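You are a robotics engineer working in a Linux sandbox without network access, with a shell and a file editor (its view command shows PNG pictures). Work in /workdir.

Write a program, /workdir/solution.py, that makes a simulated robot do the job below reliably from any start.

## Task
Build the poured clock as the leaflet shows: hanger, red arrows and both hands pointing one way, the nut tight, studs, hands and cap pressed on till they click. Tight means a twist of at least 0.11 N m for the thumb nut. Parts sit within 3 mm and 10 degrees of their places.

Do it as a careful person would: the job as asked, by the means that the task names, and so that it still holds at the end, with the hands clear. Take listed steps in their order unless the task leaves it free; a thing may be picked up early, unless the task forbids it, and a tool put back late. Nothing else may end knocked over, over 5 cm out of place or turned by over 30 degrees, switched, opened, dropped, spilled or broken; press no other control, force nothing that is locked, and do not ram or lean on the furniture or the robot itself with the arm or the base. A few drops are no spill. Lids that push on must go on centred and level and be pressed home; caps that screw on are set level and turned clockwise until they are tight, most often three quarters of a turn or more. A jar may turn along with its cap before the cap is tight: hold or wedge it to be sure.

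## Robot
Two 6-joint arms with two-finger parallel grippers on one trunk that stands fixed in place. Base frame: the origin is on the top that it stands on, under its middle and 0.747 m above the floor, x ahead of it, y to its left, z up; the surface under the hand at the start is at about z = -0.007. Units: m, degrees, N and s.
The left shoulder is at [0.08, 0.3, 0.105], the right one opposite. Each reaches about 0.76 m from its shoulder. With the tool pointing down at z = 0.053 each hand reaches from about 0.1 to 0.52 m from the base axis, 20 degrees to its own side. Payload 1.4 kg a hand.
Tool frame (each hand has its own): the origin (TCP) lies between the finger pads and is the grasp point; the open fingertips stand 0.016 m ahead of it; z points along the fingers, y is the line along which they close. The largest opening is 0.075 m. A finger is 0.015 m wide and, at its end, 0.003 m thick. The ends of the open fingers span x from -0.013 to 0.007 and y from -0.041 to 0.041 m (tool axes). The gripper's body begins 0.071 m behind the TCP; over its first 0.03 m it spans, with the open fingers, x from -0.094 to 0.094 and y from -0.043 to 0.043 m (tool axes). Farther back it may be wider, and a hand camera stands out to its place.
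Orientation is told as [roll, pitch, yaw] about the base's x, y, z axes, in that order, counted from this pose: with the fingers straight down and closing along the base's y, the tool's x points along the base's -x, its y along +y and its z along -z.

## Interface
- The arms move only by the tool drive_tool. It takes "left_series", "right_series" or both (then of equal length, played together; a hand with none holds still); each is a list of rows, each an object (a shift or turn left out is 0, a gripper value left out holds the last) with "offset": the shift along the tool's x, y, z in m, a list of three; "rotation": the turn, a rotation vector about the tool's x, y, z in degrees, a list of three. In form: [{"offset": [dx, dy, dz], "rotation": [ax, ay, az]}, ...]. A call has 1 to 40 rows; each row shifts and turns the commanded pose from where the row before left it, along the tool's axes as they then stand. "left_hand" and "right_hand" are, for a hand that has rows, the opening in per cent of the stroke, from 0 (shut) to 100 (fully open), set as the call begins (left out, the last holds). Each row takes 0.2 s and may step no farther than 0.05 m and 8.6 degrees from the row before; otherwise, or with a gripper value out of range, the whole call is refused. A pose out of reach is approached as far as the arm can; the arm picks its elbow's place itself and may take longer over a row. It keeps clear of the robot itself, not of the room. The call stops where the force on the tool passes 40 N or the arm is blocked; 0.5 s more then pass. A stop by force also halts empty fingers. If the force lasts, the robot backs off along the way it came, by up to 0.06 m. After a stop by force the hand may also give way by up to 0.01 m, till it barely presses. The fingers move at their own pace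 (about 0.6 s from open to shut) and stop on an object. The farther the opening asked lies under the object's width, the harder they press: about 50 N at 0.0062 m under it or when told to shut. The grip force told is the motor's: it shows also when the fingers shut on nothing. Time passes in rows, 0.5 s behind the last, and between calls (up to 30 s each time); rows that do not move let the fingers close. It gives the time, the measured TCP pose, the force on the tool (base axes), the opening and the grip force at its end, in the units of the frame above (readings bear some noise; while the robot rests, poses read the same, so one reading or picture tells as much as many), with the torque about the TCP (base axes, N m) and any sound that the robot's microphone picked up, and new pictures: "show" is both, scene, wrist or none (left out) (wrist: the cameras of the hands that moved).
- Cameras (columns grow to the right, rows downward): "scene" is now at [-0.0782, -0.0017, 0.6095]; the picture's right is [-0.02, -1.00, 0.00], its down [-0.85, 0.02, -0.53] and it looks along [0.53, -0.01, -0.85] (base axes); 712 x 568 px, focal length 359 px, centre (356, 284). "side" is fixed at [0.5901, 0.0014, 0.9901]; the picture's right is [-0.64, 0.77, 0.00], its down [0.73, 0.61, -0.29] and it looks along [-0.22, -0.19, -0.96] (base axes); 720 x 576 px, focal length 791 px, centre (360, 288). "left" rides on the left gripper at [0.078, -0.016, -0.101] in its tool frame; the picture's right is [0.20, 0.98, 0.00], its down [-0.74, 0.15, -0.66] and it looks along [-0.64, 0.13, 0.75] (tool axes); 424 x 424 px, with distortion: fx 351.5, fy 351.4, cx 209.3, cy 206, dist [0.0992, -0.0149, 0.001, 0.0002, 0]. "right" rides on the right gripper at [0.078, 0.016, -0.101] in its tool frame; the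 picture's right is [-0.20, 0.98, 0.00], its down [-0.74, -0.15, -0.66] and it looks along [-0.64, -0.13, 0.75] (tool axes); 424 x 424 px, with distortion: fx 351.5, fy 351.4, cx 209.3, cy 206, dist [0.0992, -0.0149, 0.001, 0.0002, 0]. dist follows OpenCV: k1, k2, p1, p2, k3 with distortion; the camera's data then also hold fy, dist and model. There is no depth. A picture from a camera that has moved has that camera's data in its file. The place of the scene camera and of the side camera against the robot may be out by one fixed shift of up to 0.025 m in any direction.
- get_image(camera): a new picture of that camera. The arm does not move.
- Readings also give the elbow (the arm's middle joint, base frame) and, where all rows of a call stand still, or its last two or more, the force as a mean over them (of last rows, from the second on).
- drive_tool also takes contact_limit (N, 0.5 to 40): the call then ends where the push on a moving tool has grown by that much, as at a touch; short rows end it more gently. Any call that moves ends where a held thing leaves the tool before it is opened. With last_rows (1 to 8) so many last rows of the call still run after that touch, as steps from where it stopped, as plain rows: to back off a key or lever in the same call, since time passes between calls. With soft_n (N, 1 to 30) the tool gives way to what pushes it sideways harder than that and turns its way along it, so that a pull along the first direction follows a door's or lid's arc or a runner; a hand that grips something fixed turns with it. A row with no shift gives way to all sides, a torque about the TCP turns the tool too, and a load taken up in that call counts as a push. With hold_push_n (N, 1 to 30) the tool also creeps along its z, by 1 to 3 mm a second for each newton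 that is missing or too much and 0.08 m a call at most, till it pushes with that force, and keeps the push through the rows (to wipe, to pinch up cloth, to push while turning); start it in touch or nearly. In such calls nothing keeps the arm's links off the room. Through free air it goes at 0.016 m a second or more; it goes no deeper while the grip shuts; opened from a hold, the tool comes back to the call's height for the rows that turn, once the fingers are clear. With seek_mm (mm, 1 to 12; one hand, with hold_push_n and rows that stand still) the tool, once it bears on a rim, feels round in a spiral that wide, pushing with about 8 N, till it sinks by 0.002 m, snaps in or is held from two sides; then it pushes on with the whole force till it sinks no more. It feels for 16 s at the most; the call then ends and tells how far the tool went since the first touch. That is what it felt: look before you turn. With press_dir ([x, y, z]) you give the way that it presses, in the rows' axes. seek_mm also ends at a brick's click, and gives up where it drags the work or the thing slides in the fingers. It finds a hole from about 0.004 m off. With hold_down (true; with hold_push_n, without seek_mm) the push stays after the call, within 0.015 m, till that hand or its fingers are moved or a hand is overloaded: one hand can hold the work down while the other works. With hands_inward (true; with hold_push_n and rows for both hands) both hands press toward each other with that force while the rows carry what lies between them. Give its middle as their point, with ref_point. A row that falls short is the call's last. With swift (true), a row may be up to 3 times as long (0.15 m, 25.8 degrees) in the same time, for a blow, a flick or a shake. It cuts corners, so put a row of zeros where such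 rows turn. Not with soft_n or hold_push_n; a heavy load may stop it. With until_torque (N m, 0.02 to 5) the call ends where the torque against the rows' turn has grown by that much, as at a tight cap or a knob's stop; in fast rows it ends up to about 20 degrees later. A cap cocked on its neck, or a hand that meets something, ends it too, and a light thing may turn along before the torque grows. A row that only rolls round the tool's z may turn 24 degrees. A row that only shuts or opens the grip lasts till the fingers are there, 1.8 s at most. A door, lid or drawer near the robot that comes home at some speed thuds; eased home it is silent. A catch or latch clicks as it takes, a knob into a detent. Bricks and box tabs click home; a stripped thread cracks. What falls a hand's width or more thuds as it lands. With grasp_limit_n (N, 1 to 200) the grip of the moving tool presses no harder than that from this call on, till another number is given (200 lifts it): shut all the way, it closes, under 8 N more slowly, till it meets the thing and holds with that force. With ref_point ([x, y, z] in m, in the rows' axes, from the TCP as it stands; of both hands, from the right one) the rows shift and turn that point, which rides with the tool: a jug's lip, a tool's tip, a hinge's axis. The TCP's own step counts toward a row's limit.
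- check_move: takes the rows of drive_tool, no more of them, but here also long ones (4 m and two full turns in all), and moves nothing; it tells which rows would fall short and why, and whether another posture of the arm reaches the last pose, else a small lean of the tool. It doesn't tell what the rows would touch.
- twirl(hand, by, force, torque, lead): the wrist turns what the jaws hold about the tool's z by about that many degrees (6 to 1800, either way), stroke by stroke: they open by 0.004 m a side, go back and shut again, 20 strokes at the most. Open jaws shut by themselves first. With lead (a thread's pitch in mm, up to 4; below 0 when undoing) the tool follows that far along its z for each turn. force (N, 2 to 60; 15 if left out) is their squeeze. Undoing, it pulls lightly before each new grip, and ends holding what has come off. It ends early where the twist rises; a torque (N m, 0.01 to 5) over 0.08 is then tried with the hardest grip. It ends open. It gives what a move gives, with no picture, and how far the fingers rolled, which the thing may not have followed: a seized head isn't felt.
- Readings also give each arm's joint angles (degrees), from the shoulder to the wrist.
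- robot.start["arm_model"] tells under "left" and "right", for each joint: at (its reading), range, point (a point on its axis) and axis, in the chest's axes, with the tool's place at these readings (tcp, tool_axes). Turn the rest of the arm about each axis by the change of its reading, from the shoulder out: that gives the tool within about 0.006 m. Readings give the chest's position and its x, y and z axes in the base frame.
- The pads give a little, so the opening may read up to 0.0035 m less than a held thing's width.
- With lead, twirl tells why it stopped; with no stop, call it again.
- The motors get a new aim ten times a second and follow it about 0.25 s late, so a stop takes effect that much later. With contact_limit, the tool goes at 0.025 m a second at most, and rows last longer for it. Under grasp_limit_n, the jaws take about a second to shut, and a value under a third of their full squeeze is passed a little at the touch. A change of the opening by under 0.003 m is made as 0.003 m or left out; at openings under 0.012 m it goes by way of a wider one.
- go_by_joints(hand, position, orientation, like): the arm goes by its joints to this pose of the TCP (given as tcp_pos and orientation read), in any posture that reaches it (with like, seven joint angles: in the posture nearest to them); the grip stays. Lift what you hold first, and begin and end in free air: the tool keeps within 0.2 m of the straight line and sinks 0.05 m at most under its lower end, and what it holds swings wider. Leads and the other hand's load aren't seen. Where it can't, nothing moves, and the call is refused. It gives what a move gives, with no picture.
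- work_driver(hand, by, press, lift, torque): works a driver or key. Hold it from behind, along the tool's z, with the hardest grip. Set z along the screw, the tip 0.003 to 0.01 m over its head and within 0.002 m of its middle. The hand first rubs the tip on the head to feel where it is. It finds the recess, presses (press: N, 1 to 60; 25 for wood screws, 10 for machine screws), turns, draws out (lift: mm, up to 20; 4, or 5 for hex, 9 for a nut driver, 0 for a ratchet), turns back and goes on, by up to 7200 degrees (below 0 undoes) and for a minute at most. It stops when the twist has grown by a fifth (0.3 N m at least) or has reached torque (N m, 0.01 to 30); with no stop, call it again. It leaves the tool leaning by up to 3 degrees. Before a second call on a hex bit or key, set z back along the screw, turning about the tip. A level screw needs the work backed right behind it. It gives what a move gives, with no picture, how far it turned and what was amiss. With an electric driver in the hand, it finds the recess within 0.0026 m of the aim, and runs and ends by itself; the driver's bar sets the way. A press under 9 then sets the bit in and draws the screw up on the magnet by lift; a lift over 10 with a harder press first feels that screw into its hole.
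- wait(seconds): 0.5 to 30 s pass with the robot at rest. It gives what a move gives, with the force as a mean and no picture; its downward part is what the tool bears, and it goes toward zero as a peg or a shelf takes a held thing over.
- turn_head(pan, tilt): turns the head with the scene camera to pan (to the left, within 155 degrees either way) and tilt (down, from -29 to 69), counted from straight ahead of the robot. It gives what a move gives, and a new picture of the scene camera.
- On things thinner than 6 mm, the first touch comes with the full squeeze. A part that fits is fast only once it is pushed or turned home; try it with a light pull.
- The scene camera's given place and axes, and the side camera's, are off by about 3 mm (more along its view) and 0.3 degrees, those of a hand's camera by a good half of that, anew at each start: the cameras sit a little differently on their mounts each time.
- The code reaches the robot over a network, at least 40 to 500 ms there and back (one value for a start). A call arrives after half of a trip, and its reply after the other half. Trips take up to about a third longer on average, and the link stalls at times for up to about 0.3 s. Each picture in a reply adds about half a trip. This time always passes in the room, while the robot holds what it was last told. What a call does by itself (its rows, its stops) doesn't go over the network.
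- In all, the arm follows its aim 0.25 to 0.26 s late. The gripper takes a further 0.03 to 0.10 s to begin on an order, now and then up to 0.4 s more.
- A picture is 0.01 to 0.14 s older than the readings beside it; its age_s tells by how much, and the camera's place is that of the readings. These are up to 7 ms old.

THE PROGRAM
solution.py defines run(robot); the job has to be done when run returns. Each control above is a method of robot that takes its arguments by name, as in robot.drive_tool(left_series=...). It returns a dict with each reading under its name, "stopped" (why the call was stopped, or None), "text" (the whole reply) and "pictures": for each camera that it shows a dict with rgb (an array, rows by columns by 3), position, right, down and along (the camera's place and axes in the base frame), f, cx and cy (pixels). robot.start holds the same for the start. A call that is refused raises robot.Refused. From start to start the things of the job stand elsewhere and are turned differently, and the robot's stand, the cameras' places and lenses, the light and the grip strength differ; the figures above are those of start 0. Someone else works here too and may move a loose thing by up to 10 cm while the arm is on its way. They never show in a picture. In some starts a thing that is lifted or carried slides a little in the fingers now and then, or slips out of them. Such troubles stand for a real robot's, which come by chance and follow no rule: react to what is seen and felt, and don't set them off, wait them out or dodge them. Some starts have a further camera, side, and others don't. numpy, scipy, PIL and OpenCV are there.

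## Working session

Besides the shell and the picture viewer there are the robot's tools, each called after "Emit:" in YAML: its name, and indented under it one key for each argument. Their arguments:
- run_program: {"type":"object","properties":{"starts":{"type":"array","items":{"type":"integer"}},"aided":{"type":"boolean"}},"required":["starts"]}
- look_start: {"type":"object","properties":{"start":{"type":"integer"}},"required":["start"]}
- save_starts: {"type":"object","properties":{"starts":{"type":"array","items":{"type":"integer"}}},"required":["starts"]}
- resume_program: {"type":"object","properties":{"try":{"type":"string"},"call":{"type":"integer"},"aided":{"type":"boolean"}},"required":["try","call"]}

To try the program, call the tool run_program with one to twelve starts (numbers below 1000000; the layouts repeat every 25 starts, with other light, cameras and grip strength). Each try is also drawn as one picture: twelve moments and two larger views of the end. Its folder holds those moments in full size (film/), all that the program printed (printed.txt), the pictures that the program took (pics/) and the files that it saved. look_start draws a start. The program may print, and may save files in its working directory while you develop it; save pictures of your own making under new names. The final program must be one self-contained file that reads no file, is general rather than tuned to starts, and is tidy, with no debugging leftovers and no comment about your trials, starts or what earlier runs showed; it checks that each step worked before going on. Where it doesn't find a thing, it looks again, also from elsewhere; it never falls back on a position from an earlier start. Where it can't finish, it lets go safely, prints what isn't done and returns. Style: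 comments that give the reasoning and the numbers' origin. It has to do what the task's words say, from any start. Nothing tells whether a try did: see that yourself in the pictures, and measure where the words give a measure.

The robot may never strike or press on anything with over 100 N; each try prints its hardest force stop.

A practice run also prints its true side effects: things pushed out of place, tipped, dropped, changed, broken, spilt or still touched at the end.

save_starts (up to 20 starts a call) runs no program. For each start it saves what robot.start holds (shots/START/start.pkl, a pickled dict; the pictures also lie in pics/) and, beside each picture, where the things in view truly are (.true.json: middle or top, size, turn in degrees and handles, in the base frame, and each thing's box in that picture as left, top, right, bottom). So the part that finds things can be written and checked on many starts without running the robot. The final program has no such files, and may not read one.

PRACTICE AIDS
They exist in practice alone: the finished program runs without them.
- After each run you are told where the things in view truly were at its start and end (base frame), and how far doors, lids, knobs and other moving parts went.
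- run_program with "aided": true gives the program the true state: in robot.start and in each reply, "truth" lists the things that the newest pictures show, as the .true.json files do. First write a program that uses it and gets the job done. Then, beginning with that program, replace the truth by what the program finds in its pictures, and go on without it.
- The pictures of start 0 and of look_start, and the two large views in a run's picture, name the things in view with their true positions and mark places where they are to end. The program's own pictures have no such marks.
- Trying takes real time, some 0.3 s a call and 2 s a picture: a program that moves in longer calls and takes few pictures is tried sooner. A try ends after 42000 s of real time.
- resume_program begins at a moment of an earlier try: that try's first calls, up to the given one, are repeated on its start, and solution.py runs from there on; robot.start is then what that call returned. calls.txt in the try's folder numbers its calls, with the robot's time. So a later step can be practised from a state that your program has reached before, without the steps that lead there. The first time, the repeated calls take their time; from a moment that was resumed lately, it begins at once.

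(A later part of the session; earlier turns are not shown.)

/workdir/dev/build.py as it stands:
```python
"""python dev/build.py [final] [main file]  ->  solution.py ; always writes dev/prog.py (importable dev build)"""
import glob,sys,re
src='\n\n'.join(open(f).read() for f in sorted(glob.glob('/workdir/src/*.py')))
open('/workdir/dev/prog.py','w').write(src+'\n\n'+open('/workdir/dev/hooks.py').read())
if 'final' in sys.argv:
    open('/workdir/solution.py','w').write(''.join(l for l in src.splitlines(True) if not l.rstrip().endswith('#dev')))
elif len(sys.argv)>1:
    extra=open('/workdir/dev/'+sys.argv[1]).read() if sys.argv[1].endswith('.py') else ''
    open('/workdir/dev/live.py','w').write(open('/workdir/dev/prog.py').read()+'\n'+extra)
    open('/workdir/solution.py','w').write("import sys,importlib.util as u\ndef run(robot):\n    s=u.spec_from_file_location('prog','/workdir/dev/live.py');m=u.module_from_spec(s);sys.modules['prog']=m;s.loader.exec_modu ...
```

```bash
cd /workdir; cat src/i_planning.py src/h_search.py
```

```text
# ------------------------------------------------------------------ choosing grips

# For each part: its width between the pads, and the height on it at which it is held.
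HOLDS = {"movement": (56, 10.5), "hanger": (22, -1.2), "rubber washer": (24, -0.3),
         "dial": (5, 2.5), "steel washer": (20, -1), "thumb nut": (22.5, 3), "stud": (12, 11),
         "hour hand": (15, 3.5), "minute hand": (15, 4.8), "cap": (12, 6)}
TURNS = turn(Z, np.arange(0, 360, 10) * DEG)
REGRASP = 4                             # the cost of setting a part down to take it anew
RIM_WAY = 38                            # the fingers come at the dial's rim from this far
RIM_DROP = 9.5                          # and this far over it, to keep the lower one off the table


def gap_for(name):
    """The opening with which the fingers go round a part."""
    return HOLDS[name][0] + (27 if name == "dial" else 11)


def pinch(height, leans):
    """Tool poses that have a point of the z axis 3.5 mm inside the fingers' lowest corner."""
    point = np.zeros(np.shape(leans) + (6,))
    point[..., X], point[..., Z] = np.clip(1.5 + 3 * np.sin(2 * leans), -0.5, 4), FINGER[0, 0] - 3.5
    tools = leaning(0, leans) @ twist(-point)
    tools[..., Z, 3] += height + 2 * np.cos(leans)
    return tools


def grips(name):
    """Tool poses in a part's axes, and their costs when turned about its axis by TURNS."""
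    if name == "dial":
        # It is wider than the stroke, so it is pinched at its rim with the hand on its side.
        skews, sides = grid((-20, 0, 20, 35), (-1, 1)).T
        tools = (shift(-68, 0, 2.5) @ leaning(-skews * sides * DEG, np.pi / 2)
                 @ turn(Z, sides * np.pi / 2))
        return tools, np.outer(((skews - 4) / 25) ** 2, np.ones(len(TURNS)))
    tools = pinch(HOLDS[name][1], np.r_[-40:40:4, 40:66:2] * DEG)
    ways = np.zeros(len(TURNS))
    if name in KNOBS:
        # One that has fallen over is taken and set down with the hand leaning opposite ways.
        # The fingertips' corners then have to stay within both its side and its end.
        leans = np.outer([-1, 1], np.r_[42:66:3, 70:125:10, 126:142:3, 150, 165]).ravel() * DEG
        over = leaning(0, leans)
        corners = apply(over, np.array([[-4, 0, 16.5], [7, 0, 16.5]]))
        over[:, X, 3] = np.sign(leans) * (5.2 - abs(corners[..., X]).max(1))
        over[:, Z, 3] = np.where(abs(leans) < 95 * DEG, HOLDS[name][1] - 4.5 - corners[..., Z].min(1),
                                 SHAPES[name].corners[:, Z].max() - 1 - corners[..., Z].max(1))
        return np.r_[tools, over], np.repeat([0, 2], [len(tools), len(over)])[:, None] + ways
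    if name == "movement":
        ways[np.arange(len(TURNS)) % 9 > 0] = np.inf
    elif name == "hanger":              # by its edges, beside the hole or clear of the movement
        ways[1:] = np.inf
        places = [shift(y=y) @ TURNS[way] for y in (4, 38) for way in (9, 27)]
        return (np.concatenate([place @ tools for place in places]),
                np.repeat([0, 0, 0.5, 0.5], len(tools))[:, None] + ways)
    elif name.endswith("hand"):         # one finger would stand over the blade
        ways = 1.2 * (abs(TURNS[:, 0, 0]) > 0.6)
    return tools, np.tile(ways, (len(tools), 1))


def rim_tip(angle):
    return shift(-75) @ turn(Y, angle) @ shift(75, 0, RIM_DROP)


def attitudes(name, taking):
    """How a grip may be tipped against a part that lies free, with the costs. The closing
    pads then tip the part likewise."""
    if name == "dial":                  # so steep that the gripper's body clears the table
        return [(rim_tip(angle) if taking else shift(38) @ turn(Y, angle) @ shift(-38), (2 * angle) ** 4)
                for angle in DEG * np.array([13, 19, 25, 30, 35])]
    options, middle = [(np.eye(4), 0)], HOLDS[name][1]
    if taking and middle < 3.5:         # off its pedestal, the fingers can't reach below it
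        options.append((shift(z=3.5 - middle), 6))
    if taking and name in PRESSED + ("thumb nut",):     # rolled a little, the hand reaches farther
        options += [(shift(z=middle) @ turn(X, angle * DEG) @ shift(z=abs(angle) / 20 - middle),
                     3 + (angle / 16) ** 2) for angle in np.r_[-32:0:8, 8:33:8]]
    return options


class Station:
    """A place where a part is taken up or set down, turned by any of TURNS. The part has to
    go straight up or down below the height top, and is let go of under the height end;
    the hand makes for the height aim."""

    def __init__(self, parent, local, tips, top=0.0, end=1.2, aim=-2.0, lying=np.eye(4)):
        self.parent, self.local, self.lying = parent, local, lying
        self.top, self.end, self.aim = top, end, aim
        self.tips, self.tip_costs = (np.array(each) for each in zip(*tips))
        self.poses = local @ TURNS @ lying
        # The hand's heading for [way of the grip, turn of the part].
        steps = np.arange(len(TURNS))
        self.heading = (steps[:, None] * (lying[Z, Z] > 0.5) + steps) % len(TURNS)
        self.barred = np.zeros(len(TURNS))          # inf where the part can't lie so
        self.onward = np.zeros(len(TURNS))          # the cost of the rest of its way
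        self.is_seat = False


class Planner(Finder):
    def awkwardness(self, arm, relief, tools, gap, lift, spare=3 * DEG):
        """Cost of working at these tool poses and up to lift over them; inf if impossible."""
        flat = tools.reshape(-1, 4, 4)
        cost = np.full(len(flat), np.inf)
        # Where the camera or the gripper's back would be under the table, nothing else counts.
        backs = apply(flat, np.array([[100, 0, -90], [-93, 0, -71]]))[..., Z].min(1)
        some = np.flatnonzero(backs > self.table.pose[Z, 3])
        joints = arm.joints_at(np.array([flat[some], raised(flat[some], lift)]))
        room = np.minimum(joint_room(joints), np.nan_to_num(joints[..., 2]) - STRAIGHT).min(0)
        fine = room > spare
        if fine.any():
            flat, joints, room = flat[some[fine]], joints[0, fine], room[fine]
            crowding = relief.crowding(arm, flat, gap)
            cost[some[fine]] = (np.where(crowding >= BLOCKED, np.inf, 0.7 * crowding)
                                + 4 * np.exp((STRAIGHT - joints[:, 2]) / (16 * DEG))
                                + 2 * np.exp(-room / (5 * DEG)) + 0.1 * (joints[:, 4:] ** 2).sum(1)
                                + 2 * (1 + flat[:, Z, Z]))
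        return cost.reshape(tools.shape[:-2])

    def station_costs(self, arm, relief, part, station, tools, spare=3 * DEG):
        """Costs of the grips at a station as [grip, heading, tip]."""
        low = (station.end if station.top else 0) + 2.5 * (part is arm.held)
        tools = raised(station.parent.pose @ station.poses[:, None] @ station.tips
                       @ tools[:, None, None], low)
        gap = gap_for(part.name)
        cost = self.awkwardness(arm, relief, tools, gap, station.top + 10 - low, spare)
        if part.name == "dial":
            cost = np.maximum(cost, self.awkwardness(arm, relief, tools @ shift(z=-RIM_WAY),
                                                     gap, 20, spare))
        return cost + station.tip_costs

    def station_of(self, part):
        """Where the part is now."""
        top = 50 if part.name == "dial" else 0 if part.root is part else 7
        on_movement = part.within(self.kit["movement"])[:3, 3]
        if part.name != "movement" and norm(on_movement[:2]) < 6:
            top = SHAFT[-1][1] - on_movement[Z]
        return Station(part, np.eye(4), attitudes(part.name, True), top, 0)

    def free_spots(self, part):
        """Clear places on the table: between the arms, and in easy reach of each."""
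        relief, floor = self.relief(self.arms[0], [part]), self.table.pose[Z, 3]
        room = Relief.CELL * cv2.distanceTransform(np.uint8(relief.heights[0] < floor + 1),
                                                   cv2.DIST_L2, 5)[::5, ::5]
        points = Relief.ORIGIN + 5 * Relief.CELL * np.argwhere(room >= 0)
        room = room.ravel() - norm(part.shape.corners[:, :2], axis=1).max()
        merit, spots = np.where(room > 15, np.minimum(room, 80), -np.inf), []
        for wish in [(280, 0)] * 2 + [(330, 330), (330, -330)] * 2:
            best = np.argmax(merit - 0.25 * norm(points - wish, axis=1))
            spots.append(points[best])
            merit[norm(points - points[best], axis=1) < 110] = -np.inf
        return spots

    def rests(self, part, seat):
        """Where the part can be set down on its way, to be taken with another grip or hand."""
        tips = attitudes(part.name, False)
        if part.name == "dial":
            return [Station(self.table, raised(self.kit["puck"].within(self.table), 35), tips, 0, 3)]
        if part.name == "hanger":       # it can't be taken off the table, and won't lie on a post
            rest = Station(seat.parent, seat.local, tips, seat.top, seat.end, seat.aim)
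            rest.barred[abs(TURNS[:, 0, :2]).max(1) < 0.9] = np.inf
            return [rest]
        if part.name.endswith("washer"):
            return [Station(self.kit["board"], shift(*ON_BOARD[part.name][:2], 18), tips, 7, 3, 0)]
        ways = resting_poses(part)[:1 if tilt_of(part.pose) < 0.7 and part.root.parent is self.table else 2]
        return [Station(self.table, shift(*spot), tips, lying=lying) for spot in self.free_spots(part)
                for lying in ways + [way @ turn(Z, np.pi) for way in ways[1:]]]

    def plan(self, part, seats, detour=False):
        """The stations on the part's way with their onward costs, by value iteration, and
        the best first grip as its cost, its arm and its pose in the part's axes."""
        tools, own = grips(part.name)
        reliefs = [self.relief(arm, [part]) for arm in self.arms]

        def costs(station):             # [arm, grip, heading, tip]
            return np.array([self.station_costs(arm, relief, part, station, tools)
                             for arm, relief in zip(self.arms, reliefs)])

        def carried():                  # [arm, grip, way]
            return own + np.min([(table + station.onward).min(-1)
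                                 for station, table in tables.items()], 0)

        here = self.station_of(part)
        first = costs(here)
        tables = {seat: costs(seat).min(-1)[..., seat.heading] for seat in seats}
        if detour or (first + carried()[..., None]).min() > first.min() + REGRASP + 4:
            rests = self.rests(part, seats[0])
            for rest in rests:
                rest.onward[:] = np.inf
                tables[rest] = costs(rest).min(-1)[..., rest.heading]
            for _ in range(3):
                onward = REGRASP + carried()[..., None]
                for rest in rests:
                    rest.onward = rest.barred + (tables[rest] + onward).min((0, 1, 2))
        total = first + carried()[..., None]
        poses = TURNS[:, None] @ here.tips @ tools[:, None, None]
        spare = twist(np.pad([[3, 0, 0], [-3, 0, 0], [0, 3, 0], [0, -3, 0], [0, 0, 11]], [(0, 0), (0, 3)]))
        for _ in range(200):            # near the robot, its own check has the last word
            side, grip, way, tip = np.unravel_index(total.argmin(), total.shape)
            arm, pose = self.arms[side], poses[grip, way, tip]
            if total.min() == np.inf or arm.allows(arm.joints_at(spare @ part.pose @ pose)):
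                break
            total[side] += np.exp(-(norm(poses[..., :3, :3] - pose[:3, :3], axis=(3, 4)) / 0.4) ** 2)
            total[side, grip, way, tip] = np.inf
        log("plan", part.name, self.arms[side].name, "lean", round(tilt_of(tools[grip] @ DOWN) / DEG), "way", way, "tip", tip, "cost", total.min().round(1), "pick", first.min().round(1), len(tables), "stations")  #dev
        return list(tables), total.min(), arm, pose

    def best_spin(self, seat):
        """The turn of the dial on its puck after which one grip serves best at both ends."""
        dial, (tools, own) = self.kit["dial"], grips("dial")
        first, last = (np.array([
            self.station_costs(arm, self.relief(arm, [dial]), dial, station, tools).min(-1)
            for arm in self.arms]) for station in (self.station_of(dial), seat))
        steps = np.arange(-18, 18)
        costs = [(np.roll(first, -step, -1) + last + own).min() for step in steps]
        log("spin costs", np.round(costs))  #dev
        return 10 * DEG * steps[np.argmin(np.minimum(costs, 99) + 1.5 * (steps != 0) + 0.05 * abs(steps))]

    def choose_place(self, arm, stations):
        """The best station for the held part as it truly sits in the fingers, and the pose
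        in the axes of the station's parent to which it is brought."""
        part = arm.held
        grip, relief = inv(part.within(arm)), self.relief(arm)
        ahead = -grip[:2, 3] if part.name == "dial" else [grip[Y, Y], -grip[X, Y]]
        way = round(np.arctan2(ahead[Y], ahead[X]) / (10 * DEG)) % len(TURNS)
        best = np.inf, None, None
        for station in stations:
            heading = station.heading[way]
            cost = station.onward[:, None] + self.station_costs(
                arm, relief, part, station, (TURNS[-way] @ grip)[None], 0.3 * DEG)[0, heading]
            step, tip = np.unravel_index(cost.argmin(), cost.shape)
            if cost.min() < best[0]:
                best = (cost.min(), station,
                        station.poses[heading[step]] @ station.tips[tip] @ TURNS[-way])
        return best[1:]

    def seats(self, part):
        """Where the part belongs; a stud may go into any free hole."""
        z, *heights = SEATS[part.name]
        level = [(turn(Y, 10 * DEG * (part.name == "dial")), 0)]    # as tipped as its hole allows
        if part.name == "movement":
            seats = [Station(self.kit["holder"], shift(z=z), level, 6.2, *heights)]
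        elif part.name == "stud":
            holes = [TURNS[k] @ shift(0, 60, z) for k in (0, 9, 18, 27)]
            taken = [stud.local[:2, 3] for stud in self.studs if stud in self.done]
            seats = [Station(self.kit["dial"], hole, level, 4.6, *heights) for hole in holes
                     if all(norm(hole[:2, 3] - other) > 10 for other in taken)]
        else:
            seats = [Station(self.kit["movement"], shift(z=z), level, SHAFT[-1][1] - z, *heights)]
        for seat in seats:
            seat.is_seat = True
            seat.onward[1:] = 0 if part.name in ROUND else np.inf
        return seats
# ------------------------------------------------------------------ finding the kit

BIG = ("holder", "board", "dial", "movement")       # the head camera can make these out
PANS = (0, 40, -40)                                 # together these views take in the table


class Finder(Mover):
    def __init__(self, robot):
        super().__init__(robot)
        self.kit = {name: self.new(name) for name in SHAPES if name != "stud"}
        self.studs = [self.new("stud") for _ in range(4)]
        for name, (x, y, angle) in ON_BOARD.items():
            self.kit[name].put(self.kit["board"], shift(x, y, 18) @ turn(Z, angle),
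                               doubt(0.6, 0.15, 0.3, 1))
        self.specks = []                # places where a small part may be: odds against, name, point
        self.tried = []                 # and the places that have been looked at for nothing
        self.done = []                  # the parts that are in their places
        self.unsure = False             # something went wrong, so things may have moved

    def calibrate_camera(self, arm, picture):
        """The fingers' outline tells how the camera sits on the gripper."""
        fingers = Thing(self.belief, "fingers", finger_outline(arm.opening))
        fingers.put(arm, np.eye(4), doubt(0.05, 0.05))
        log_picture(self, picture)  #dev
        picture.clear[:] = 1
        return self.fit(picture, fingers)

    def head_picture(self, pan, tilt=52):
        self.head.loosen(doubt(0, 0, 0.05, 0.03))
        return self.picture(None, self.robot.turn_head(pan=pan, tilt=tilt)["pictures"]["scene"])

    def look(self, arm):
        """A hand's camera sees the dial that it holds edge on, so the head looks too."""
        seen = set()
        if arm.held is self.kit["dial"]:
            x, y, _ = arm.held.middle
            pan, tilt = np.arctan2([y, 570], [x + 80, np.hypot(x + 80, y)]) / DEG
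            seen = self.observe(self.head_picture(5 * round(pan / 5), min(5 * round(tilt / 5), 65)), BIG[:3])
        return seen | super().look(arm)

    def survey(self):
        """Finds everything. Both hands look at the big things, which calibrates the arms."""
        for arm in self.arms:
            self.calibrate_camera(arm, self.picture(arm, self.robot.start["pictures"][arm.name]))
            arm.drive(self.route(arm, PARKED, STROKE)[0], 24)
            self.calibrate_camera(arm, self.picture(arm))
        pictures = [self.head_picture(pan) for pan in PANS]
        big, sure = [self.kit[name] for name in BIG], set()
        for picture, thing in itertools.product(pictures, big + [self.kit["leaflet"]]):
            if not thing.parent:
                self.find(picture, thing)
        self.note_walls(pictures)
        for arm, (thing, roll) in itertools.product(self.arms, zip(big, (0, 50, -50, 0))):
            if thing.parent and (norm(thing.pose[:2, 3] - arm.axis) < 620 or thing is big[0]):
                seen = self.view(thing.pose[:3, 3], 270, roll=roll, arms=[arm])
                sure |= {other for other in big if other in seen and self.read_arrow(self.last, other)}
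        for thing in big:
            if thing not in sure:
                self.locate(thing)
        self.note_puck()
        for picture, knob in itertools.product(pictures, (self.studs[0], self.kit["cap"])):
            self.note_specks(picture, knob)
        log("specks", [(round(a, 1), b, c.round()) for a, b, c in self.specks])  #dev
        for knob in self.studs + [self.kit["cap"]]:
            with contextlib.suppress(Trouble):      # it is looked for again when it is needed
                self.locate(knob)
        log_truth(*big)  #dev

    def note_puck(self):
        """The dial lies on a puck, which it hides."""
        self.kit["puck"].put(self.kit["dial"], shift(z=-35), doubt(2))
        self.kit["puck"].hand_over(self.table)

    def confirm(self, thing, arm=None):
        """Whether a close view, first from where that arm is, shows the thing in its place."""
        for slant in (None, 35, 55)[0 if arm else 1:]:
            seen = (self.view(thing.middle, 270 if thing.name in BIG else 175, slant) if slant
                    else self.look(arm))
            if thing in seen and self.read_arrow(self.last, thing):
                return True
        return False

    def lookouts(self, near):
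        """Pictures from ever farther afield: round a point, by the head, all over the table."""
        views = [(near, distance, 30, 0, None) for distance in (230, 400) if near is not None]
        views += [None] + [([*arm.axis + reach * turn(Z, arm.side * angle * DEG)[:2, 0], 0],
                            400, 30, 0, [arm])
                           for reach in (170, 480) for arm in self.arms
                           for angle in (-135, -90, -45, 0, 45, 90, 135) if reach < 300 or abs(angle - 20) < 80]
        for view in views:
            if view is None:
                for arm in self.arms:
                    self.park(arm)
                yield from map(self.head_picture, PANS)
            else:
                self.view(*view)
                if self.last:
                    yield self.last

    def locate(self, thing):
        """Makes sure of where a thing is: someone may have moved it, or it may have fallen."""
        if thing.root is not thing:
            self.locate(thing.root)
        if thing.parent and self.confirm(thing):
            return
        near, thing.parent = thing.middle if thing.parent else None, None
        if near is not None:
            self.specks, self.tried = [], []
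        if self.try_specks(thing):
            return
        for picture in self.lookouts(near):
            if thing.name not in BIG:
                self.note_specks(picture, thing)
                if self.try_specks(thing):
                    return
            elif self.find(picture, thing) and self.confirm(thing):
                if thing.name == "dial":
                    self.note_puck()
                log_truth(thing)  #dev
                return
            thing.parent = None
        raise Trouble(f"the {thing.name} is nowhere to be seen")

    def find_specks(self, picture, thing):
        """Patches of a small part's colour and size that nothing known accounts for: the odds
        against each, and its place."""
        relief, view, placed = self.relief(), inv(picture.camera.pose), self.placed()
        known = np.concatenate([apply(pose, other.shape.spots[
            (other.shape.spots[:, 3] == thing.shape.spots[0, 3]) & (other.shape.spots[:, 4] > 0), :3])
            for other, pose in placed.items()])
        known = picture.project(apply(view, known))
        robot = self.robot_shape()
        for hull in self.arm_hulls(self.arms[0])[:3] + self.arm_hulls(self.arms[1])[:3]:
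            robot.solid(hull)
        blockers = [(robot, np.eye(4))] + [(other.shape, pose) for other, pose in placed.items()
                                           if other.name == "leaflet"]
        for pixel, area in zip(*picture.patches(thing)):
            ray = picture.on_level(np.tile(pixel, (23, 1)), self.table.pose[Z, 3] + np.c_[52:6:-2])
            point = ray[np.argmax(ray[:, Z] - 9.1 < relief.height(ray, 0))]
            scale = picture.focal[0] / apply(view, point[None])[0, Z]
            size = area / scale ** 2 / ConvexHull(thing.shape.corners[:, :2]).volume / 1.27
            if (0.08 < size < 3.5 and norm(point) < 1100
                    and (norm(known - pixel, axis=1) > 12 * scale).all()
                    and not hidden(point[None], picture.camera.pose[:3, 3], blockers)):
                yield abs(np.log(size)) + (point[Z] > 25), point

    def note_specks(self, picture, thing):
        for odds, point in self.find_specks(picture, thing):
            odds += 1.5 * sum(norm(point - place) < 14 for place in self.tried)
            if odds < 3.3:
                self.specks.append((odds, thing.name, point))

    def try_specks(self, thing):
        """Looks at the likeliest places. A drop of paint can pass for a knob from one side,
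        and a knob on its side for an upright one, so a second look from elsewhere decides."""
        for _ in range(10):
            specks = [speck for speck in self.specks if speck[1] == thing.name]
            if not specks:
                break
            point = min(specks, key=lambda speck: speck[0])[2]
            self.specks = [speck for speck in self.specks
                           if speck[1] != thing.name or norm(speck[2] - point) > 14]
            self.view(point, 190, 45)
            specks = [(odds + norm(place - point) / 10, place)
                      for odds, place in (self.find_specks(self.last, thing) if self.last else [])
                      if norm(place - point) < 25 and odds < 2]
            if specks:
                favours = self.identify(thing, min(specks, key=lambda speck: speck[0])[1])
                if thing.parent:
                    point, thing.parent = thing.middle, None
                    self.view(point, 140, 62, 60)
                    if self.last:
                        self.identify(thing, point, favours)
            if thing.parent:
                log_truth(thing)  #dev
                return True
            self.tried.append(point)
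        return False

    def identify(self, thing, point, favours=0.0):
        """Places the thing if the newest picture shows it in line with the point, lying in any
        way. Gives how much worse than the best each of the ways fits."""
        pixel = self.last.project(apply(inv(self.last.camera.pose), point[None]))
        (parent, z), choices = self.support(point, thing), []
        for lying in resting_poses(thing):
            middle = apply(lying, thing.shape.middle[None])[0]
            place = upright(inv(parent.pose) @ shift(*self.last.on_level(pixel, z + middle[Z])[0, :2], z))
            any_way = thing.name in ROUND and abs(lying[Z, Z]) > 0.5
            sigmas = doubt(np.ptp(thing.shape.corners[:, Y]) / 7, 0.15, 0.3, 0 if any_way else 15, lying)
            choices += [(parent, place @ turn(Z, angle * DEG) @ shift(*-middle[:2]) @ lying, sigmas)
                        for angle in range(0, 360, 360 if any_way else 30)]
        standing = 0.04 * np.eye(len(choices))[0] * (thing.name in KNOBS)      # as most do
        merits = self.try_poses(self.last, thing, choices, favours + standing)
        if merits.max() < (1.35 if thing.name in KNOBS else 1.05):
            thing.parent = None
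        return np.maximum(merits - merits.max(), -0.3)

    def support(self, point, without):
        """What a small thing at this place lies on, and the height of that."""
        best = self.table, self.table.pose[Z, 3]
        for thing, pose in self.placed().items():
            if thing.name in BIG + ("puck",) and thing is not without and thing.rests_on(self.table):
                for planes, corners in thing.shape.solids:
                    top = corners[:, Z].max()
                    inside = planes @ [*apply(inv(pose), point[None])[0, :2], top - 1, 1]
                    wide = np.ptp(corners[:, :2], axis=0).min() > 20
                    if wide and inside.max() < 0 and pose[Z, 3] + top > best[1]:
                        best = thing, pose[Z, 3] + top
        return best
```

```bash
cd /workdir; cat src/f_world.py src/g_motion.py; cat dev/hooks.py
```

```text
# ------------------------------------------------------------------ the table and what is on it

class World:
    """Keeps track of the things by the cameras."""

    def __init__(self, robot):
        self.robot = robot
        self.belief = belief = Belief()
        self.random = np.random.default_rng(0)
        self.arms = [Arm(robot, belief, name) for name in ("left", "right")]
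        self.table = Frame(belief, None, shift(z=-5), doubt(z=4))
        # The head camera is out by one shift of up to 25 mm, and sits loosely on its mount.
        self.head = Frame(belief, Frame(belief, None, np.eye(4), doubt(10, 10)), np.eye(4),
                          doubt(2, 4, 0.25, 0.25))
        self.things = []
        self.reference = {}

    def new(self, name):
        self.things.append(Thing(self.belief, name, SHAPES[name]))
        return self.things[-1]

    def placed(self):
        return {thing: thing.pose for thing in self.things
                if thing.rests_on(self.table) or isinstance(thing.parent, Arm)}

    def picture(self, arm=None, data=None):
        """A picture of an arm's camera or of the head's, with the robot masked out."""
        name = arm.name if arm else "scene"
        data = data or self.robot.get_image(camera=name)["pictures"][name]
        seen = self.reference.setdefault(name, [])
        if (colour := table_colour(data["rgb"])) is not None:
            seen.append(colour)
        reference = np.median(seen, 0) if seen else np.array([-0.08, -0.18, 4.8])
        if arm:
            picture = Picture(data, arm.camera, reference)
            picture.clear[345:] = 0             # the gripper's body fills these rows
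            hulls = apply(inv(arm.camera.within(arm)), finger_hulls(arm.opening, 1))
        else:
            head = copy.copy(self.head)         # shares the unknowns, keeps this picture's pose
            head.local = shift(*np.multiply(data["position"], 1000))
            head.local[:3, :3] = Rotation.from_matrix(np.transpose(
                [data["right"], data["down"], data["along"]])).as_matrix()
            picture = Picture(data, head, reference)
            hulls = [apply(inv(head.pose), hull) for each in self.arms
                     for hull in self.arm_hulls(each)]
        for hull in hulls:
            picture.fill(picture.clear, hull, 0)
        return picture

    @staticmethod
    def arm_hulls(arm):
        links = link_poses(arm.side, joints_for(arm.side, arm.pose))
        half = max(43, arm.opening / 2 + 28)
        boxes = [(0, (-35, 50), (-40, 40), (-90, 30)), (1, (-30, 30), (-35, 35), (0, 295)),
                 (2, (-85, -30), (-30, 30), (-10, 260)), (3, (-100, 35), (-38, 38), (-30, 105)),
                 (6, (-75, -13), (-31, 31), (-195, -85)), (6, (-90, 7), (-half, half), (-88, -50))]
        return [apply(links[k], np.array(list(itertools.product(*spans)))) for k, *spans in boxes]

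    def fit(self, picture, thing, span=99):
        """Fits one thing near where it is believed to be. Gives how well it fits, or 0 if it
        is not seen there; the belief changes only with a good fit."""
        belief = self.belief
        mean, cov, blockers = belief.mean, belief.cov, self.placed()
        outline = Outline(picture, thing, blockers)
        if (count := len(outline.edges)) < 16:
            return 0
        riders = (Outline(picture, other, blockers) for other in blockers if other.rests_on(thing))
        change = rough_fit(outline, riders, self.random, span)
        if np.any(change):
            belief.mean = mean + change
            outline = Outline(picture, thing, self.placed())
        merit = 0
        if len(outline.edges) >= 16:
            share = fine_fit(outline, mean) * min(1, 1.15 * len(outline.edges) / count)
            colour = outline.colour_share()
            # Clutter puts an edge under a third of the points by chance, and under more of few.
            needed = 0.65 + 1.3 / np.sqrt(len(outline.edges))
            held = isinstance(thing.parent, Arm)        # then it is there, whatever is behind it
            merit = share + 0.3 * min(max(colour, 0.5) if held else colour, 0.6)
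            merit *= merit > needed - 0.05 * held
            log_fit(picture, outline, share, colour, merit, mean, cov)  #dev
        if not merit:
            belief.mean, belief.cov = mean, cov
        return merit

    def leeway(self, thing):
        """How a thing may have been nudged, or have slid in the fingers, unnoticed."""
        yaw = 0 if thing.name in ROUND else 6
        if isinstance(thing.parent, Arm):
            return doubt(5, 0.5, 1.5, yaw) if thing.name == "dial" else doubt(2, 2, 6, yaw)
        if thing.parent is self.table or thing.name in KNOBS and thing.parent.name == "board":
            return doubt(3, 0, 0, yaw / 2, thing.local)
        return doubt(0.4, 0, 0, yaw)

    def track(self, picture, thing, edges):
        """Fits a thing where it is believed to be. Unless that fits well, it is also tried
        within its leeway, and left there if that fits clearly better."""
        belief = self.belief
        before = belief.mean, belief.cov
        merit = self.fit(picture, thing)
        if merit < 1 and edges > 30:
            first, (belief.mean, belief.cov) = (belief.mean, belief.cov), before
            thing.loosen(self.leeway(thing))
            least = 0 if isinstance(thing.parent, Arm) else 0.8 + 1.3 / np.sqrt(edges)
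            if self.fit(picture, thing) > max(merit + 0.1, least):
                DEV.line += "*"  #dev
                return True
            belief.mean, belief.cov = first
        return merit > 0

    def observe(self, picture, names=SHAPES.keys() - {"leaflet"}):
        """Fits the things in the picture, the biggest first. Gives those it saw."""
        log_picture(self, picture)  #dev
        blockers = self.placed()
        sizes = {thing: len(Outline(picture, thing, blockers).edges)
                 for thing in blockers if thing.name in names}
        return {thing for thing in sorted(sizes, key=sizes.get, reverse=True)
                if sizes[thing] >= 16 and self.track(picture, thing, sizes[thing])}

    def spots_of(self, thing):
        """The colour spots of a thing and, with less weight, of what lies on it."""
        return np.concatenate([
            np.c_[apply(part.within(thing), part.shape.spots[:, :3]),
                  part.shape.spots[:, 3:] * [1, 1 if part is thing else 0.25]]
            for part in self.things if part is thing or part.rests_on(thing)])

    def guesses(self, picture, thing, z):
        """Upright poses at the height z whose colours suit the picture, the best first."""
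        spots = self.spots_of(thing)
        size = norm(thing.shape.corners[:, :2], axis=1).max()
        view = inv(picture.camera.pose)
        scale = picture.focal[0] / (picture.camera.pose[2, 3] - z) / 1.3      # pixels a mm
        stride = int(np.clip(size * scale / 5, 2, 16))
        blur = 1 if stride < 3 else 2 if stride < 8 else 4
        places = picture.on_level(grid(*(np.arange(4, n - 4, stride) for n in picture.size)), z)
        places = twist(np.pad(places[norm(places, axis=1) < 1100], [(0, 0), (0, 3)]))
        turns = turn(Z, np.arange(0, 360, 5) * DEG)
        merit = np.max([picture.colour_match(view @ places @ each, spots, blur)
                        for each in turns[::9]], 0)
        poses = places[np.argsort(-merit)[:60]] @ turns[:, None]
        for step in (0.12, 0.05, 0.02, 0):          # each turn finds its own best place
            merit = picture.colour_match(view @ poses, spots, blur if step > 0.03 else 1)
            best = poses[np.arange(len(turns)), merit.argmax(1)]
            nudges = grid(range(-2, 3), range(-2, 3)) * step * min(size, 100)
            poses = twist(np.pad(nudges, [(0, 0), (0, 4)])) @ best[:, None]
        merit = merit.max(1)
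        peaks = np.flatnonzero(merit >= np.max([np.roll(merit, k) for k in range(-4, 5)], 0))
        return [best[k] for k in peaks[np.argsort(-merit[peaks])][:4] if merit[k] > 0.25]

    def try_poses(self, picture, thing, choices, favours=0.0):
        """Keeps the (parent, local pose, doubt) that fits the picture best, if any does.
        Gives the merit of each, 0 where it does not fit."""
        before = thing.parent, thing.local, self.belief.mean, self.belief.cov
        merits, result = np.zeros(len(choices)), before
        for k, (choice, favour) in enumerate(zip(choices, merits + favours)):
            self.belief.mean, self.belief.cov = before[2:]
            thing.put(*choice)
            if merit := self.fit(picture, thing, 5):
                merit += favour + (picture.cover(thing) / 150 if thing.name in KNOBS else 1.6 *
                                   picture.colour_match(thing.within(picture.camera),
                                                        self.spots_of(thing), 0))
                DEV.line += f"={merit:.2f}"  #dev
            if merit > merits.max():
                result = *choice[:2], self.belief.mean, self.belief.cov
            merits[k] = merit
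        thing.parent, thing.local, self.belief.mean, self.belief.cov = result
        return merits

    def find(self, picture, thing):
        """Looks all over the picture for a thing that stands on the table or on the puck."""
        log_picture(self, picture)  #dev
        floor = self.table.pose
        z = floor[2, 3] + (35.2 if thing.name == "dial" else 0)
        sigmas = doubt(40, 2, 1, 15) if thing.name == "leaflet" else doubt(40, 0.1, 0.1, 15)
        choices = [(self.table, inv(floor) @ pose, sigmas) for pose in self.guesses(picture, thing, z)]
        return (self.try_poses(picture, thing, choices) > 0).any()

    def read_arrow(self, picture, thing):
        """Outlines repeat as a thing turns; a close picture of its red arrow settles its turn."""
        if thing.name not in ("dial", "movement"):
            return True
        arrow = thing.shape.spots[thing.shape.spots[:, 3] == RED]
        angles = np.arange(0, 360, 3 if thing.name == "dial" else 90) * DEG
        merit = picture.colour_match(thing.within(picture.camera) @ turn(Z, angles), arrow, 1)
        if merit.max() < 0.4 * arrow[:, 4].sum():
            return False
        if merit[0] < 0.8 * merit.max():
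            thing.hand_over(thing.parent, turn(Z, angles[merit.argmax()]))
            thing.loosen(doubt(0.5, 0, 0, 3))
            return bool(self.fit(picture, thing))
        return True
# ------------------------------------------------------------------ moving about

BLOCKED = 100                           # the crowding of a pose that touches something


class Relief:
    """Height maps of the obstacles, grown by three margins: the least for the fingers, the
    least for the rest of the arm, and a comfortable one."""

    MARGINS = (1.2, 6, 16)
    ORIGIN, CELL, SIZE = np.array([-350, -950]), 2.0, np.array([700, 950])

    def __init__(self, floor):
        self.heights = np.stack([np.full(self.SIZE, floor + margin, np.float32)
                                 for margin in (-1, 4, 12)])

    def add(self, shape, pose, extra=0.0):
        for planes, corners in shape.solids:
            cells = (apply(pose, corners)[:, :2] - self.ORIGIN) / self.CELL
            planes = np.float32(planes @ inv(pose))
            slope = np.where(abs(planes[:, 2]) < 1e-5, 1e-5, planes[:, 2])
            for heights, margin in zip(self.heights, np.add(self.MARGINS, extra)):
                pad = margin / self.CELL + 2
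                low = np.clip(cells.min(0) - pad, 0, self.SIZE).astype(int)
                high = np.clip(cells.max(0) + pad, 0, self.SIZE).astype(int)
                xs, ys = (np.float32(np.arange(low[k], high[k]) * self.CELL + self.ORIGIN[k])
                          for k in (X, Y))
                level = (float(margin) - planes[:, 3] - xs[:, None, None] * planes[:, 0]
                         - ys[:, None] * planes[:, 1]) / slope
                top, bottom = level[..., slope > 0].min(2), level[..., slope < 0].max(2)
                window = heights[low[0]:high[0], low[1]:high[1]]
                np.maximum(window, top, out=window, where=top > bottom)

    def height(self, points, margin):
        cells = np.clip(np.nan_to_num(points[..., :2] - self.ORIGIN) / self.CELL + 0.5,
                        0, self.SIZE - 1).astype(int)
        return self.heights[margin, cells[..., 0], cells[..., 1]]

    def touches(self, points, margin):
        return (points[..., 2] < self.height(points, margin)).any(-1)

    def crowding(self, arm, tools, opening, load=None):
        """For tool poses: 0 with room to spare, up to 7 with little, or BLOCKED."""
        joints = joints_for(arm.side, tools)
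        fingers = finger_points(opening)
        fingers = apply(tools, fingers if load is None else np.r_[fingers, load])
        body = apply(tools, body_points(arm.side, opening))
        rest = np.concatenate([body, arm_points(arm.side, joints)], -2)
        # The robot may refuse to fold its gripper nearer than 62 mm to its upper arm's axis.
        near = apply(inv(link_poses(arm.side, np.nan_to_num(joints))[1]),
                     np.concatenate([body, fingers[..., ::12, :]], -2))
        near[..., Z] -= np.clip(near[..., Z], 0, 264)
        near = norm(near, axis=-1).min(-1)
        folded = (near < 62) | (joints[..., 2] + joints[..., 3] > 208 * DEG)
        return np.where(self.touches(fingers, 0) | self.touches(rest, 1) | (near < 42), BLOCKED,
                        self.touches(fingers, 1) + 5 * folded + self.touches(rest, 2))


def leaning(yaw, lean):
    """Tool axes with the fingers leaning from straight down toward the direction yaw. With a
    lean above 0 the camera is on the low side."""
    return turn(Z, yaw) @ turn(Y, -np.asarray(lean)) @ DOWN


def raised(pose, height):
    return shift(z=height) @ pose


class Mover(World):
    """Brings the arms from place to place without touching anything."""

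    def __init__(self, robot):
        super().__init__(robot)
        self.beyond_walls = np.zeros(Relief.SIZE, bool)
        self.last = None                # the newest picture of a hand camera

    def robot_shape(self, resting=None):
        """The head's pole, both arms' feet and their plates, and an arm resting over its foot."""
        parts = [(circle(96, corners=12), 60), (box(-110, 30, -30, 30), 700)]
        for arm in self.arms:
            y = arm.axis[Y]
            parts += [(box(20, 100, y - 110, y + 110), 20), (circle(96, *arm.axis, 12), 140)]
            parts += [(circle(120, 45, y, 8), 700)] * (arm is resting)
        shape = Shape(99)
        for outline, top in parts:
            shape.solid(np.r_[at_height(outline, -20), at_height(outline, top)])
        return shape

    def relief(self, arm=None, without=()):
        relief = Relief(self.table.pose[2, 3])
        for thing, pose in self.placed().items():
            if thing not in without and thing.rests_on(self.table):
                relief.add(thing.shape, pose, 6 * (thing.name == "leaflet"))
        if arm:
            relief.add(self.robot_shape(self.arms[arm.side > 0]), np.eye(4))
            relief.heights[:, self.beyond_walls] = 2000
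        return relief

    def note_walls(self, pictures):
        """Walls stand right at the table's far edges, so the arms keep over the green top."""
        points = [apply(thing.pose, thing.shape.corners) for thing in self.placed()]
        for picture in pictures:
            green = cv2.morphologyEx(np.uint8(picture.layers[0][..., TABLE] > 0.6) & picture.clear,
                                     cv2.MORPH_OPEN, np.ones((7, 7)))
            _, labels, stats, _ = cv2.connectedComponentsWithStats(green)
            green = (green > 0) & (stats[labels, cv2.CC_STAT_AREA] > 1500)
            points.append(picture.on_level(np.argwhere(green)[::3, ::-1], self.table.pose[2, 3]))
        points = np.concatenate(points)[:, :2]
        sides = ConvexHull(points[norm(points, axis=1) < 1500]).equations
        xs, ys = (np.arange(Relief.SIZE[k]) * Relief.CELL + Relief.ORIGIN[k] for k in (X, Y))
        self.beyond_walls = np.zeros(Relief.SIZE, bool)
        for nx, ny, offset in sides[sides[:, 0] > -0.8]:        # the robot's own side is open
            self.beyond_walls |= nx * xs[:, None] + ny * ys + offset > -12

    def route(self, arm, goal, opening):
        """Joint postures to the goal by the lowest arch that is clear, and whether one is."""
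        relief, best = self.relief(arm), None
        load = arm.load
        for arch, wrist in itertools.product((0, 0.12, 0.25, 0.45, 0.7, 1), (0, 1)):
            share = arch * np.array([0, 1, 1, wrist, wrist, 0])
            knots = [arm.aim, *(end + share * (PARKED - end) for end in (arm.aim, goal)), goal]
            way = np.concatenate([np.linspace(a, b, 80) for a, b in zip(knots, knots[1:])])
            tools = arm.tool_at(way)
            # Rows may be 50 mm and 8.6 degrees long; count the way in a little less than that.
            swing = Rotation.from_matrix(np.swapaxes(tools[:-1, :3, :3], 1, 2) @ tools[1:, :3, :3])
            rows = np.r_[0, np.cumsum(np.maximum(norm(np.diff(tools[:, :3, 3], axis=0), axis=1) / 36,
                                                 swing.magnitude() / (7 * DEG)) + 1e-9)]
            crowding = relief.crowding(arm, tools[1::2], opening, load) @ np.diff(rows)[::2]
            if crowding < 1.2 * BLOCKED and not arm.allows(way[np.searchsorted(
                    rows, np.linspace(min(0.5, rows[-1]), rows[-1], 30))]):
                crowding += 1.2 * BLOCKED
            if best is None or crowding + 0.05 * rows[-1] < best[0]:
                best = crowding + 0.05 * rows[-1], crowding, way, rows
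            if crowding < 0.1:
                break
        _, crowding, way, rows = best
        log(f"  route arch {arch} crowding {crowding:.1f} rows {rows[-1]:.1f}") if crowding > 0.1 else 0  #dev
        steps = np.linspace(0, rows[-1], int(rows[-1]) + 2)[1:]
        way = np.transpose([np.interp(steps, rows, angles) for angles in way.T])
        return way, crowding < 1.2 * BLOCKED

    @staticmethod
    def is_parked(arm):
        return abs(arm.aim - PARKED).max() < 2 * DEG

    def park(self, arm):
        if not self.is_parked(arm):
            arm.drive(self.route(arm, PARKED, arm.opening)[0])

    def travel(self, arm, tool, opening=None):
        """Only one arm is out over the table at a time."""
        for other in self.arms:
            if other is not arm:
                self.park(other)
        goal = arm.joints_at(tool)
        if joint_room(goal) < -DEG:
            raise Trouble(f"a pose is out of the {arm.name} arm's reach")
        for _ in range(2):
            way, clear = self.route(arm, goal, max(arm.opening, opening or 0))
            if clear:
                arm.trim = np.zeros(6)
                return arm.drive([*way, goal], opening)
            self.park(arm)
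        raise NoWay(f"there is no clear way for the {arm.name} arm")

    def look(self, arm):
        self.last = self.picture(arm)
        return self.observe(self.last)

    def viewpoint(self, arm, point, distance, slant, roll=0.0):
        """Cost and pose of the tool that shows the point above the gap between the fingers,
        seen at about that slant from straight above, with the wrist rolled about so far."""
        sight = (arm.camera.local @ [0, -0.25 * distance, 0.97 * distance, 1])[:3]
        yaws, leans = grid(np.arange(0, 360, 10), np.arange(-25, 56, 8)).T * DEG
        tools = shift(*point) @ leaning(yaws, leans) @ shift(*-sight)
        joints = arm.joints_at(tools)
        fine = joint_room(joints) > 2 * DEG
        if not fine.any():
            return np.inf, None
        tools, joints = tools[fine], joints[fine]
        # The arm may not be calibrated yet, so it must also be clear 20 mm lower down.
        relief = self.relief(arm)
        crowding = relief.crowding(arm, raised(tools, -20), STROKE, arm.load)
        if distance < 200:              # a small thing must be seen down to its foot
            rays = (tools @ arm.camera.local)[:, None, :3, 3] - point
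            rays = point + rays * np.c_[12:120:3] / distance - [0, 0, 6]
            crowding += 3 * (rays[..., Z] < relief.height(rays, 0)).any(1)
        cost = (np.where(crowding >= BLOCKED, np.inf, 0.3 * crowding) + 0.5 * abs(joints[:, 4])
                + 2 * abs(leans[fine] + 27 * DEG - slant * DEG) + 0.5 * abs(joints[:, 5] - roll * DEG))
        return cost.min(), tools[cost.argmin()]

    def view(self, point, distance, slant=35, roll=0.0, arms=None):
        """Looks at a point with the hand camera that gets there best. Gives what it saw."""
        self.last = None
        for farther in (0, 30, 70, 150, 260):
            offers = [(*self.viewpoint(arm, point, distance + farther, slant, roll), arm)
                      for arm in arms or self.arms]
            # An arm that is out already is sooner there; one that holds a part sees less.
            cost, tool, arm = min(offers, key=lambda offer: offer[0] + 2 * bool(offer[2].held)
                                  + 0.4 * self.is_parked(offer[2]))
            if cost < np.inf:
                with contextlib.suppress(NoWay):
                    self.travel(arm, tool, None if arm.held else STROKE)
                    return self.look(arm)
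        return set()
# ---- dev hooks
import pickle,os,time,json,traceback,sys
np.set_printoptions(suppress=True,linewidth=200,precision=2)
cv2.setNumThreads(1)
class DEV: out=None;save=False;npic=0;last=None;ov=None;truth={};robot=None;line='';patience=2;F=12;until=None;t0=time.time()
def log(*a):
    flush_picture()
    if DEV.out: print(*a,file=DEV.out,flush=True)
def flush_picture():
    if DEV.line and DEV.out: print(f'   p{DEV.npic}:'+DEV.line,file=DEV.out,flush=True)
    if DEV.line and DEV.save and DEV.ov is not None: cv2.imwrite(f'ov/{DEV.npic:03d}.jpg',DEV.ov,[cv2.IMWRITE_JPEG_QUALITY,88])
    DEV.line=''
def log_picture(world,picture):
    if picture is DEV.last: return
    flush_picture();DEV.last=picture;DEV.npic+=1;DEV.line=' '
    DEV.ov=cv2.resize(picture.rgb[...,::-1],None,fx=2,fy=2,interpolation=cv2.INTER_CUBIC)
    if DEV.save:
        os.makedirs('ov',exist_ok=True);arm=[a for a in world.arms if a.camera is picture.camera]
        pickle.dump((world,arm[0] if arm else None,DEV.robot.data[id(picture.rgb)]),open(f'ov/{DEV.npic:03d}.pkl','wb'))
def log_fit(picture,outline,share,colour,merit,mean,cov):
    t=outline.thing;d=t.belief.mean-mean;s=np.sqrt(np.diag(cov))+1e-9;m=np.sqrt(abs((d/s)@np.linalg.solve(cov/np.outer(s,s)+1e-9*np.eye(len(d)),d/s)))
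    DEV.line+=f" {t.name[:4]}{'' if merit else '!'}({len(outline.edges)} {share:.2f} {colour:.1f} m{m:.1f})"
    if DEV.ov is not None and picture is DEV.last:
        for u in outline.trace(t.within(picture.camera))[0]:
            if abs(u).max()<2000: cv2.circle(DEV.ov,tuple(np.round(((u+.5)*2-.5)*16).astype(int)),13,(0,255,0) if merit else (255,0,255),-1,cv2.LINE_AA,4)
def extras(r): return {k:v for k,v in r.items() if not k.startswith(('left_','right_','chest','head','left j','right j')) and k not in('stopped','text','time','truth','pictures')}
def log_move(arm,n,options,r):
    if DEV.save:
        with open('moves.pkl','ab') as f: pickle.dump(dict(n=DEV.robot.n,rows=n,side=arm.side,aim=arm.aim,slack=arm.slack,cmd=joints_for(arm.side,arm.command),q=arm.joints,F=r[arm.name+'_ft_force'],T=r[arm.name+'_wrist_torque'],trim=arm.trim,t=r['time'],stopped=r['stopped']),f)
    o={k:v for k,v in options.items() if k!='show'}
    log(f"  c{DEV.robot.n} {arm.name[0]} {n}r at",arm.pose[:3,3].round(1),'lag',(arm.command[:3,3]-arm.reading[:3,3]).round(1),'F',np.array(r[arm.name+'_ft_force']).round(0),f'op {arm.opening:.1f}',o or '',r['stopped'] or '',extras(r) or '')
class Proxy:
    def __init__(s,r): s.r=r;s.start=r.start;s.Refused=r.Refused;s.n=0;s.data={};s.note(r.start)
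    def __reduce__(s): return (the_robot,())
    def note(s,r):
        for p in (r.get('pictures') or {}).values(): s.data[id(p['rgb'])]=p
        while len(s.data)>12: s.data.pop(next(iter(s.data)))
        if r.get('truth'): DEV.truth=r['truth']
    def __getattr__(s,k):
        f=getattr(s.r,k)
        def g(**a):
            s.n+=1;r=f(**a);s.note(r);return r
        return g
def the_robot(): return DEV.robot
def log_truth(*things):
    for t in things:
        c=[o for o in DEV.truth if o['name'].endswith(t.name)]
        if c:
            p=apply(t.pose,(t.shape.corners.min(0)+t.shape.corners.max(0))[None]/2)[0];o=min(c,key=lambda o:norm(np.array(o['centre'])*1e3-p))
            log('   TRUE',t.name,np.array(o['centre'])*1e3,'z',np.array(o['foot_top_z'])*1e3,'yaw',o['yaw'],'tilt',o.get('tilt'),'| est',p.round(1),f'yaw {yaw_of(t.pose)/DEG:.1f} tilt {tilt_of(t.pose)/DEG:.1f}')
def checkpoint(job,tag):
    log(f'== {tag} call {DEV.robot.n} real {time.time()-DEV.t0:.0f}s cpu {time.process_time():.0f}s')
    os.makedirs('ck',exist_ok=True);pickle.dump((job,DEV.npic),open(f'ck/{DEV.robot.n}.pkl','wb'))
def dev_run(robot):
    DEV.robot=Proxy(robot);DEV.out=open('log.txt','w');DEV.save=True;job=None
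    if robot.start.get('time',1)>0.5:
        tr,n=open('/workdir/dev/resume.txt').read().split();DEV.robot.n=int(n);job,DEV.npic=pickle.load(open(f'/workdir/runs/{tr}/ck/{n}.pkl','rb'))
        for t in job.things: t.shape=SHAPES[t.name]
    try: main(DEV.robot,job)
    except Exception: log(traceback.format_exc());print("CRASH",traceback.format_exc()[-100:])
    log('end',DEV.robot.n,'calls',DEV.npic,'pictures',f'real {time.time()-DEV.t0:.0f}s cpu {time.process_time():.0f}s')
def main(robot,job):
    (job or Job(robot)).build()
```

```bash
cd /workdir; python dev/build.py run; rm -f dev/resume.txt; cat solution.py
```

```text
import sys,importlib.util as u
def run(robot):
    s=u.spec_from_file_location('prog','/workdir/dev/live.py');m=u.module_from_spec(s);sys.modules['prog']=m;s.loader.exec_module(m);m.dev_run(robot)
```

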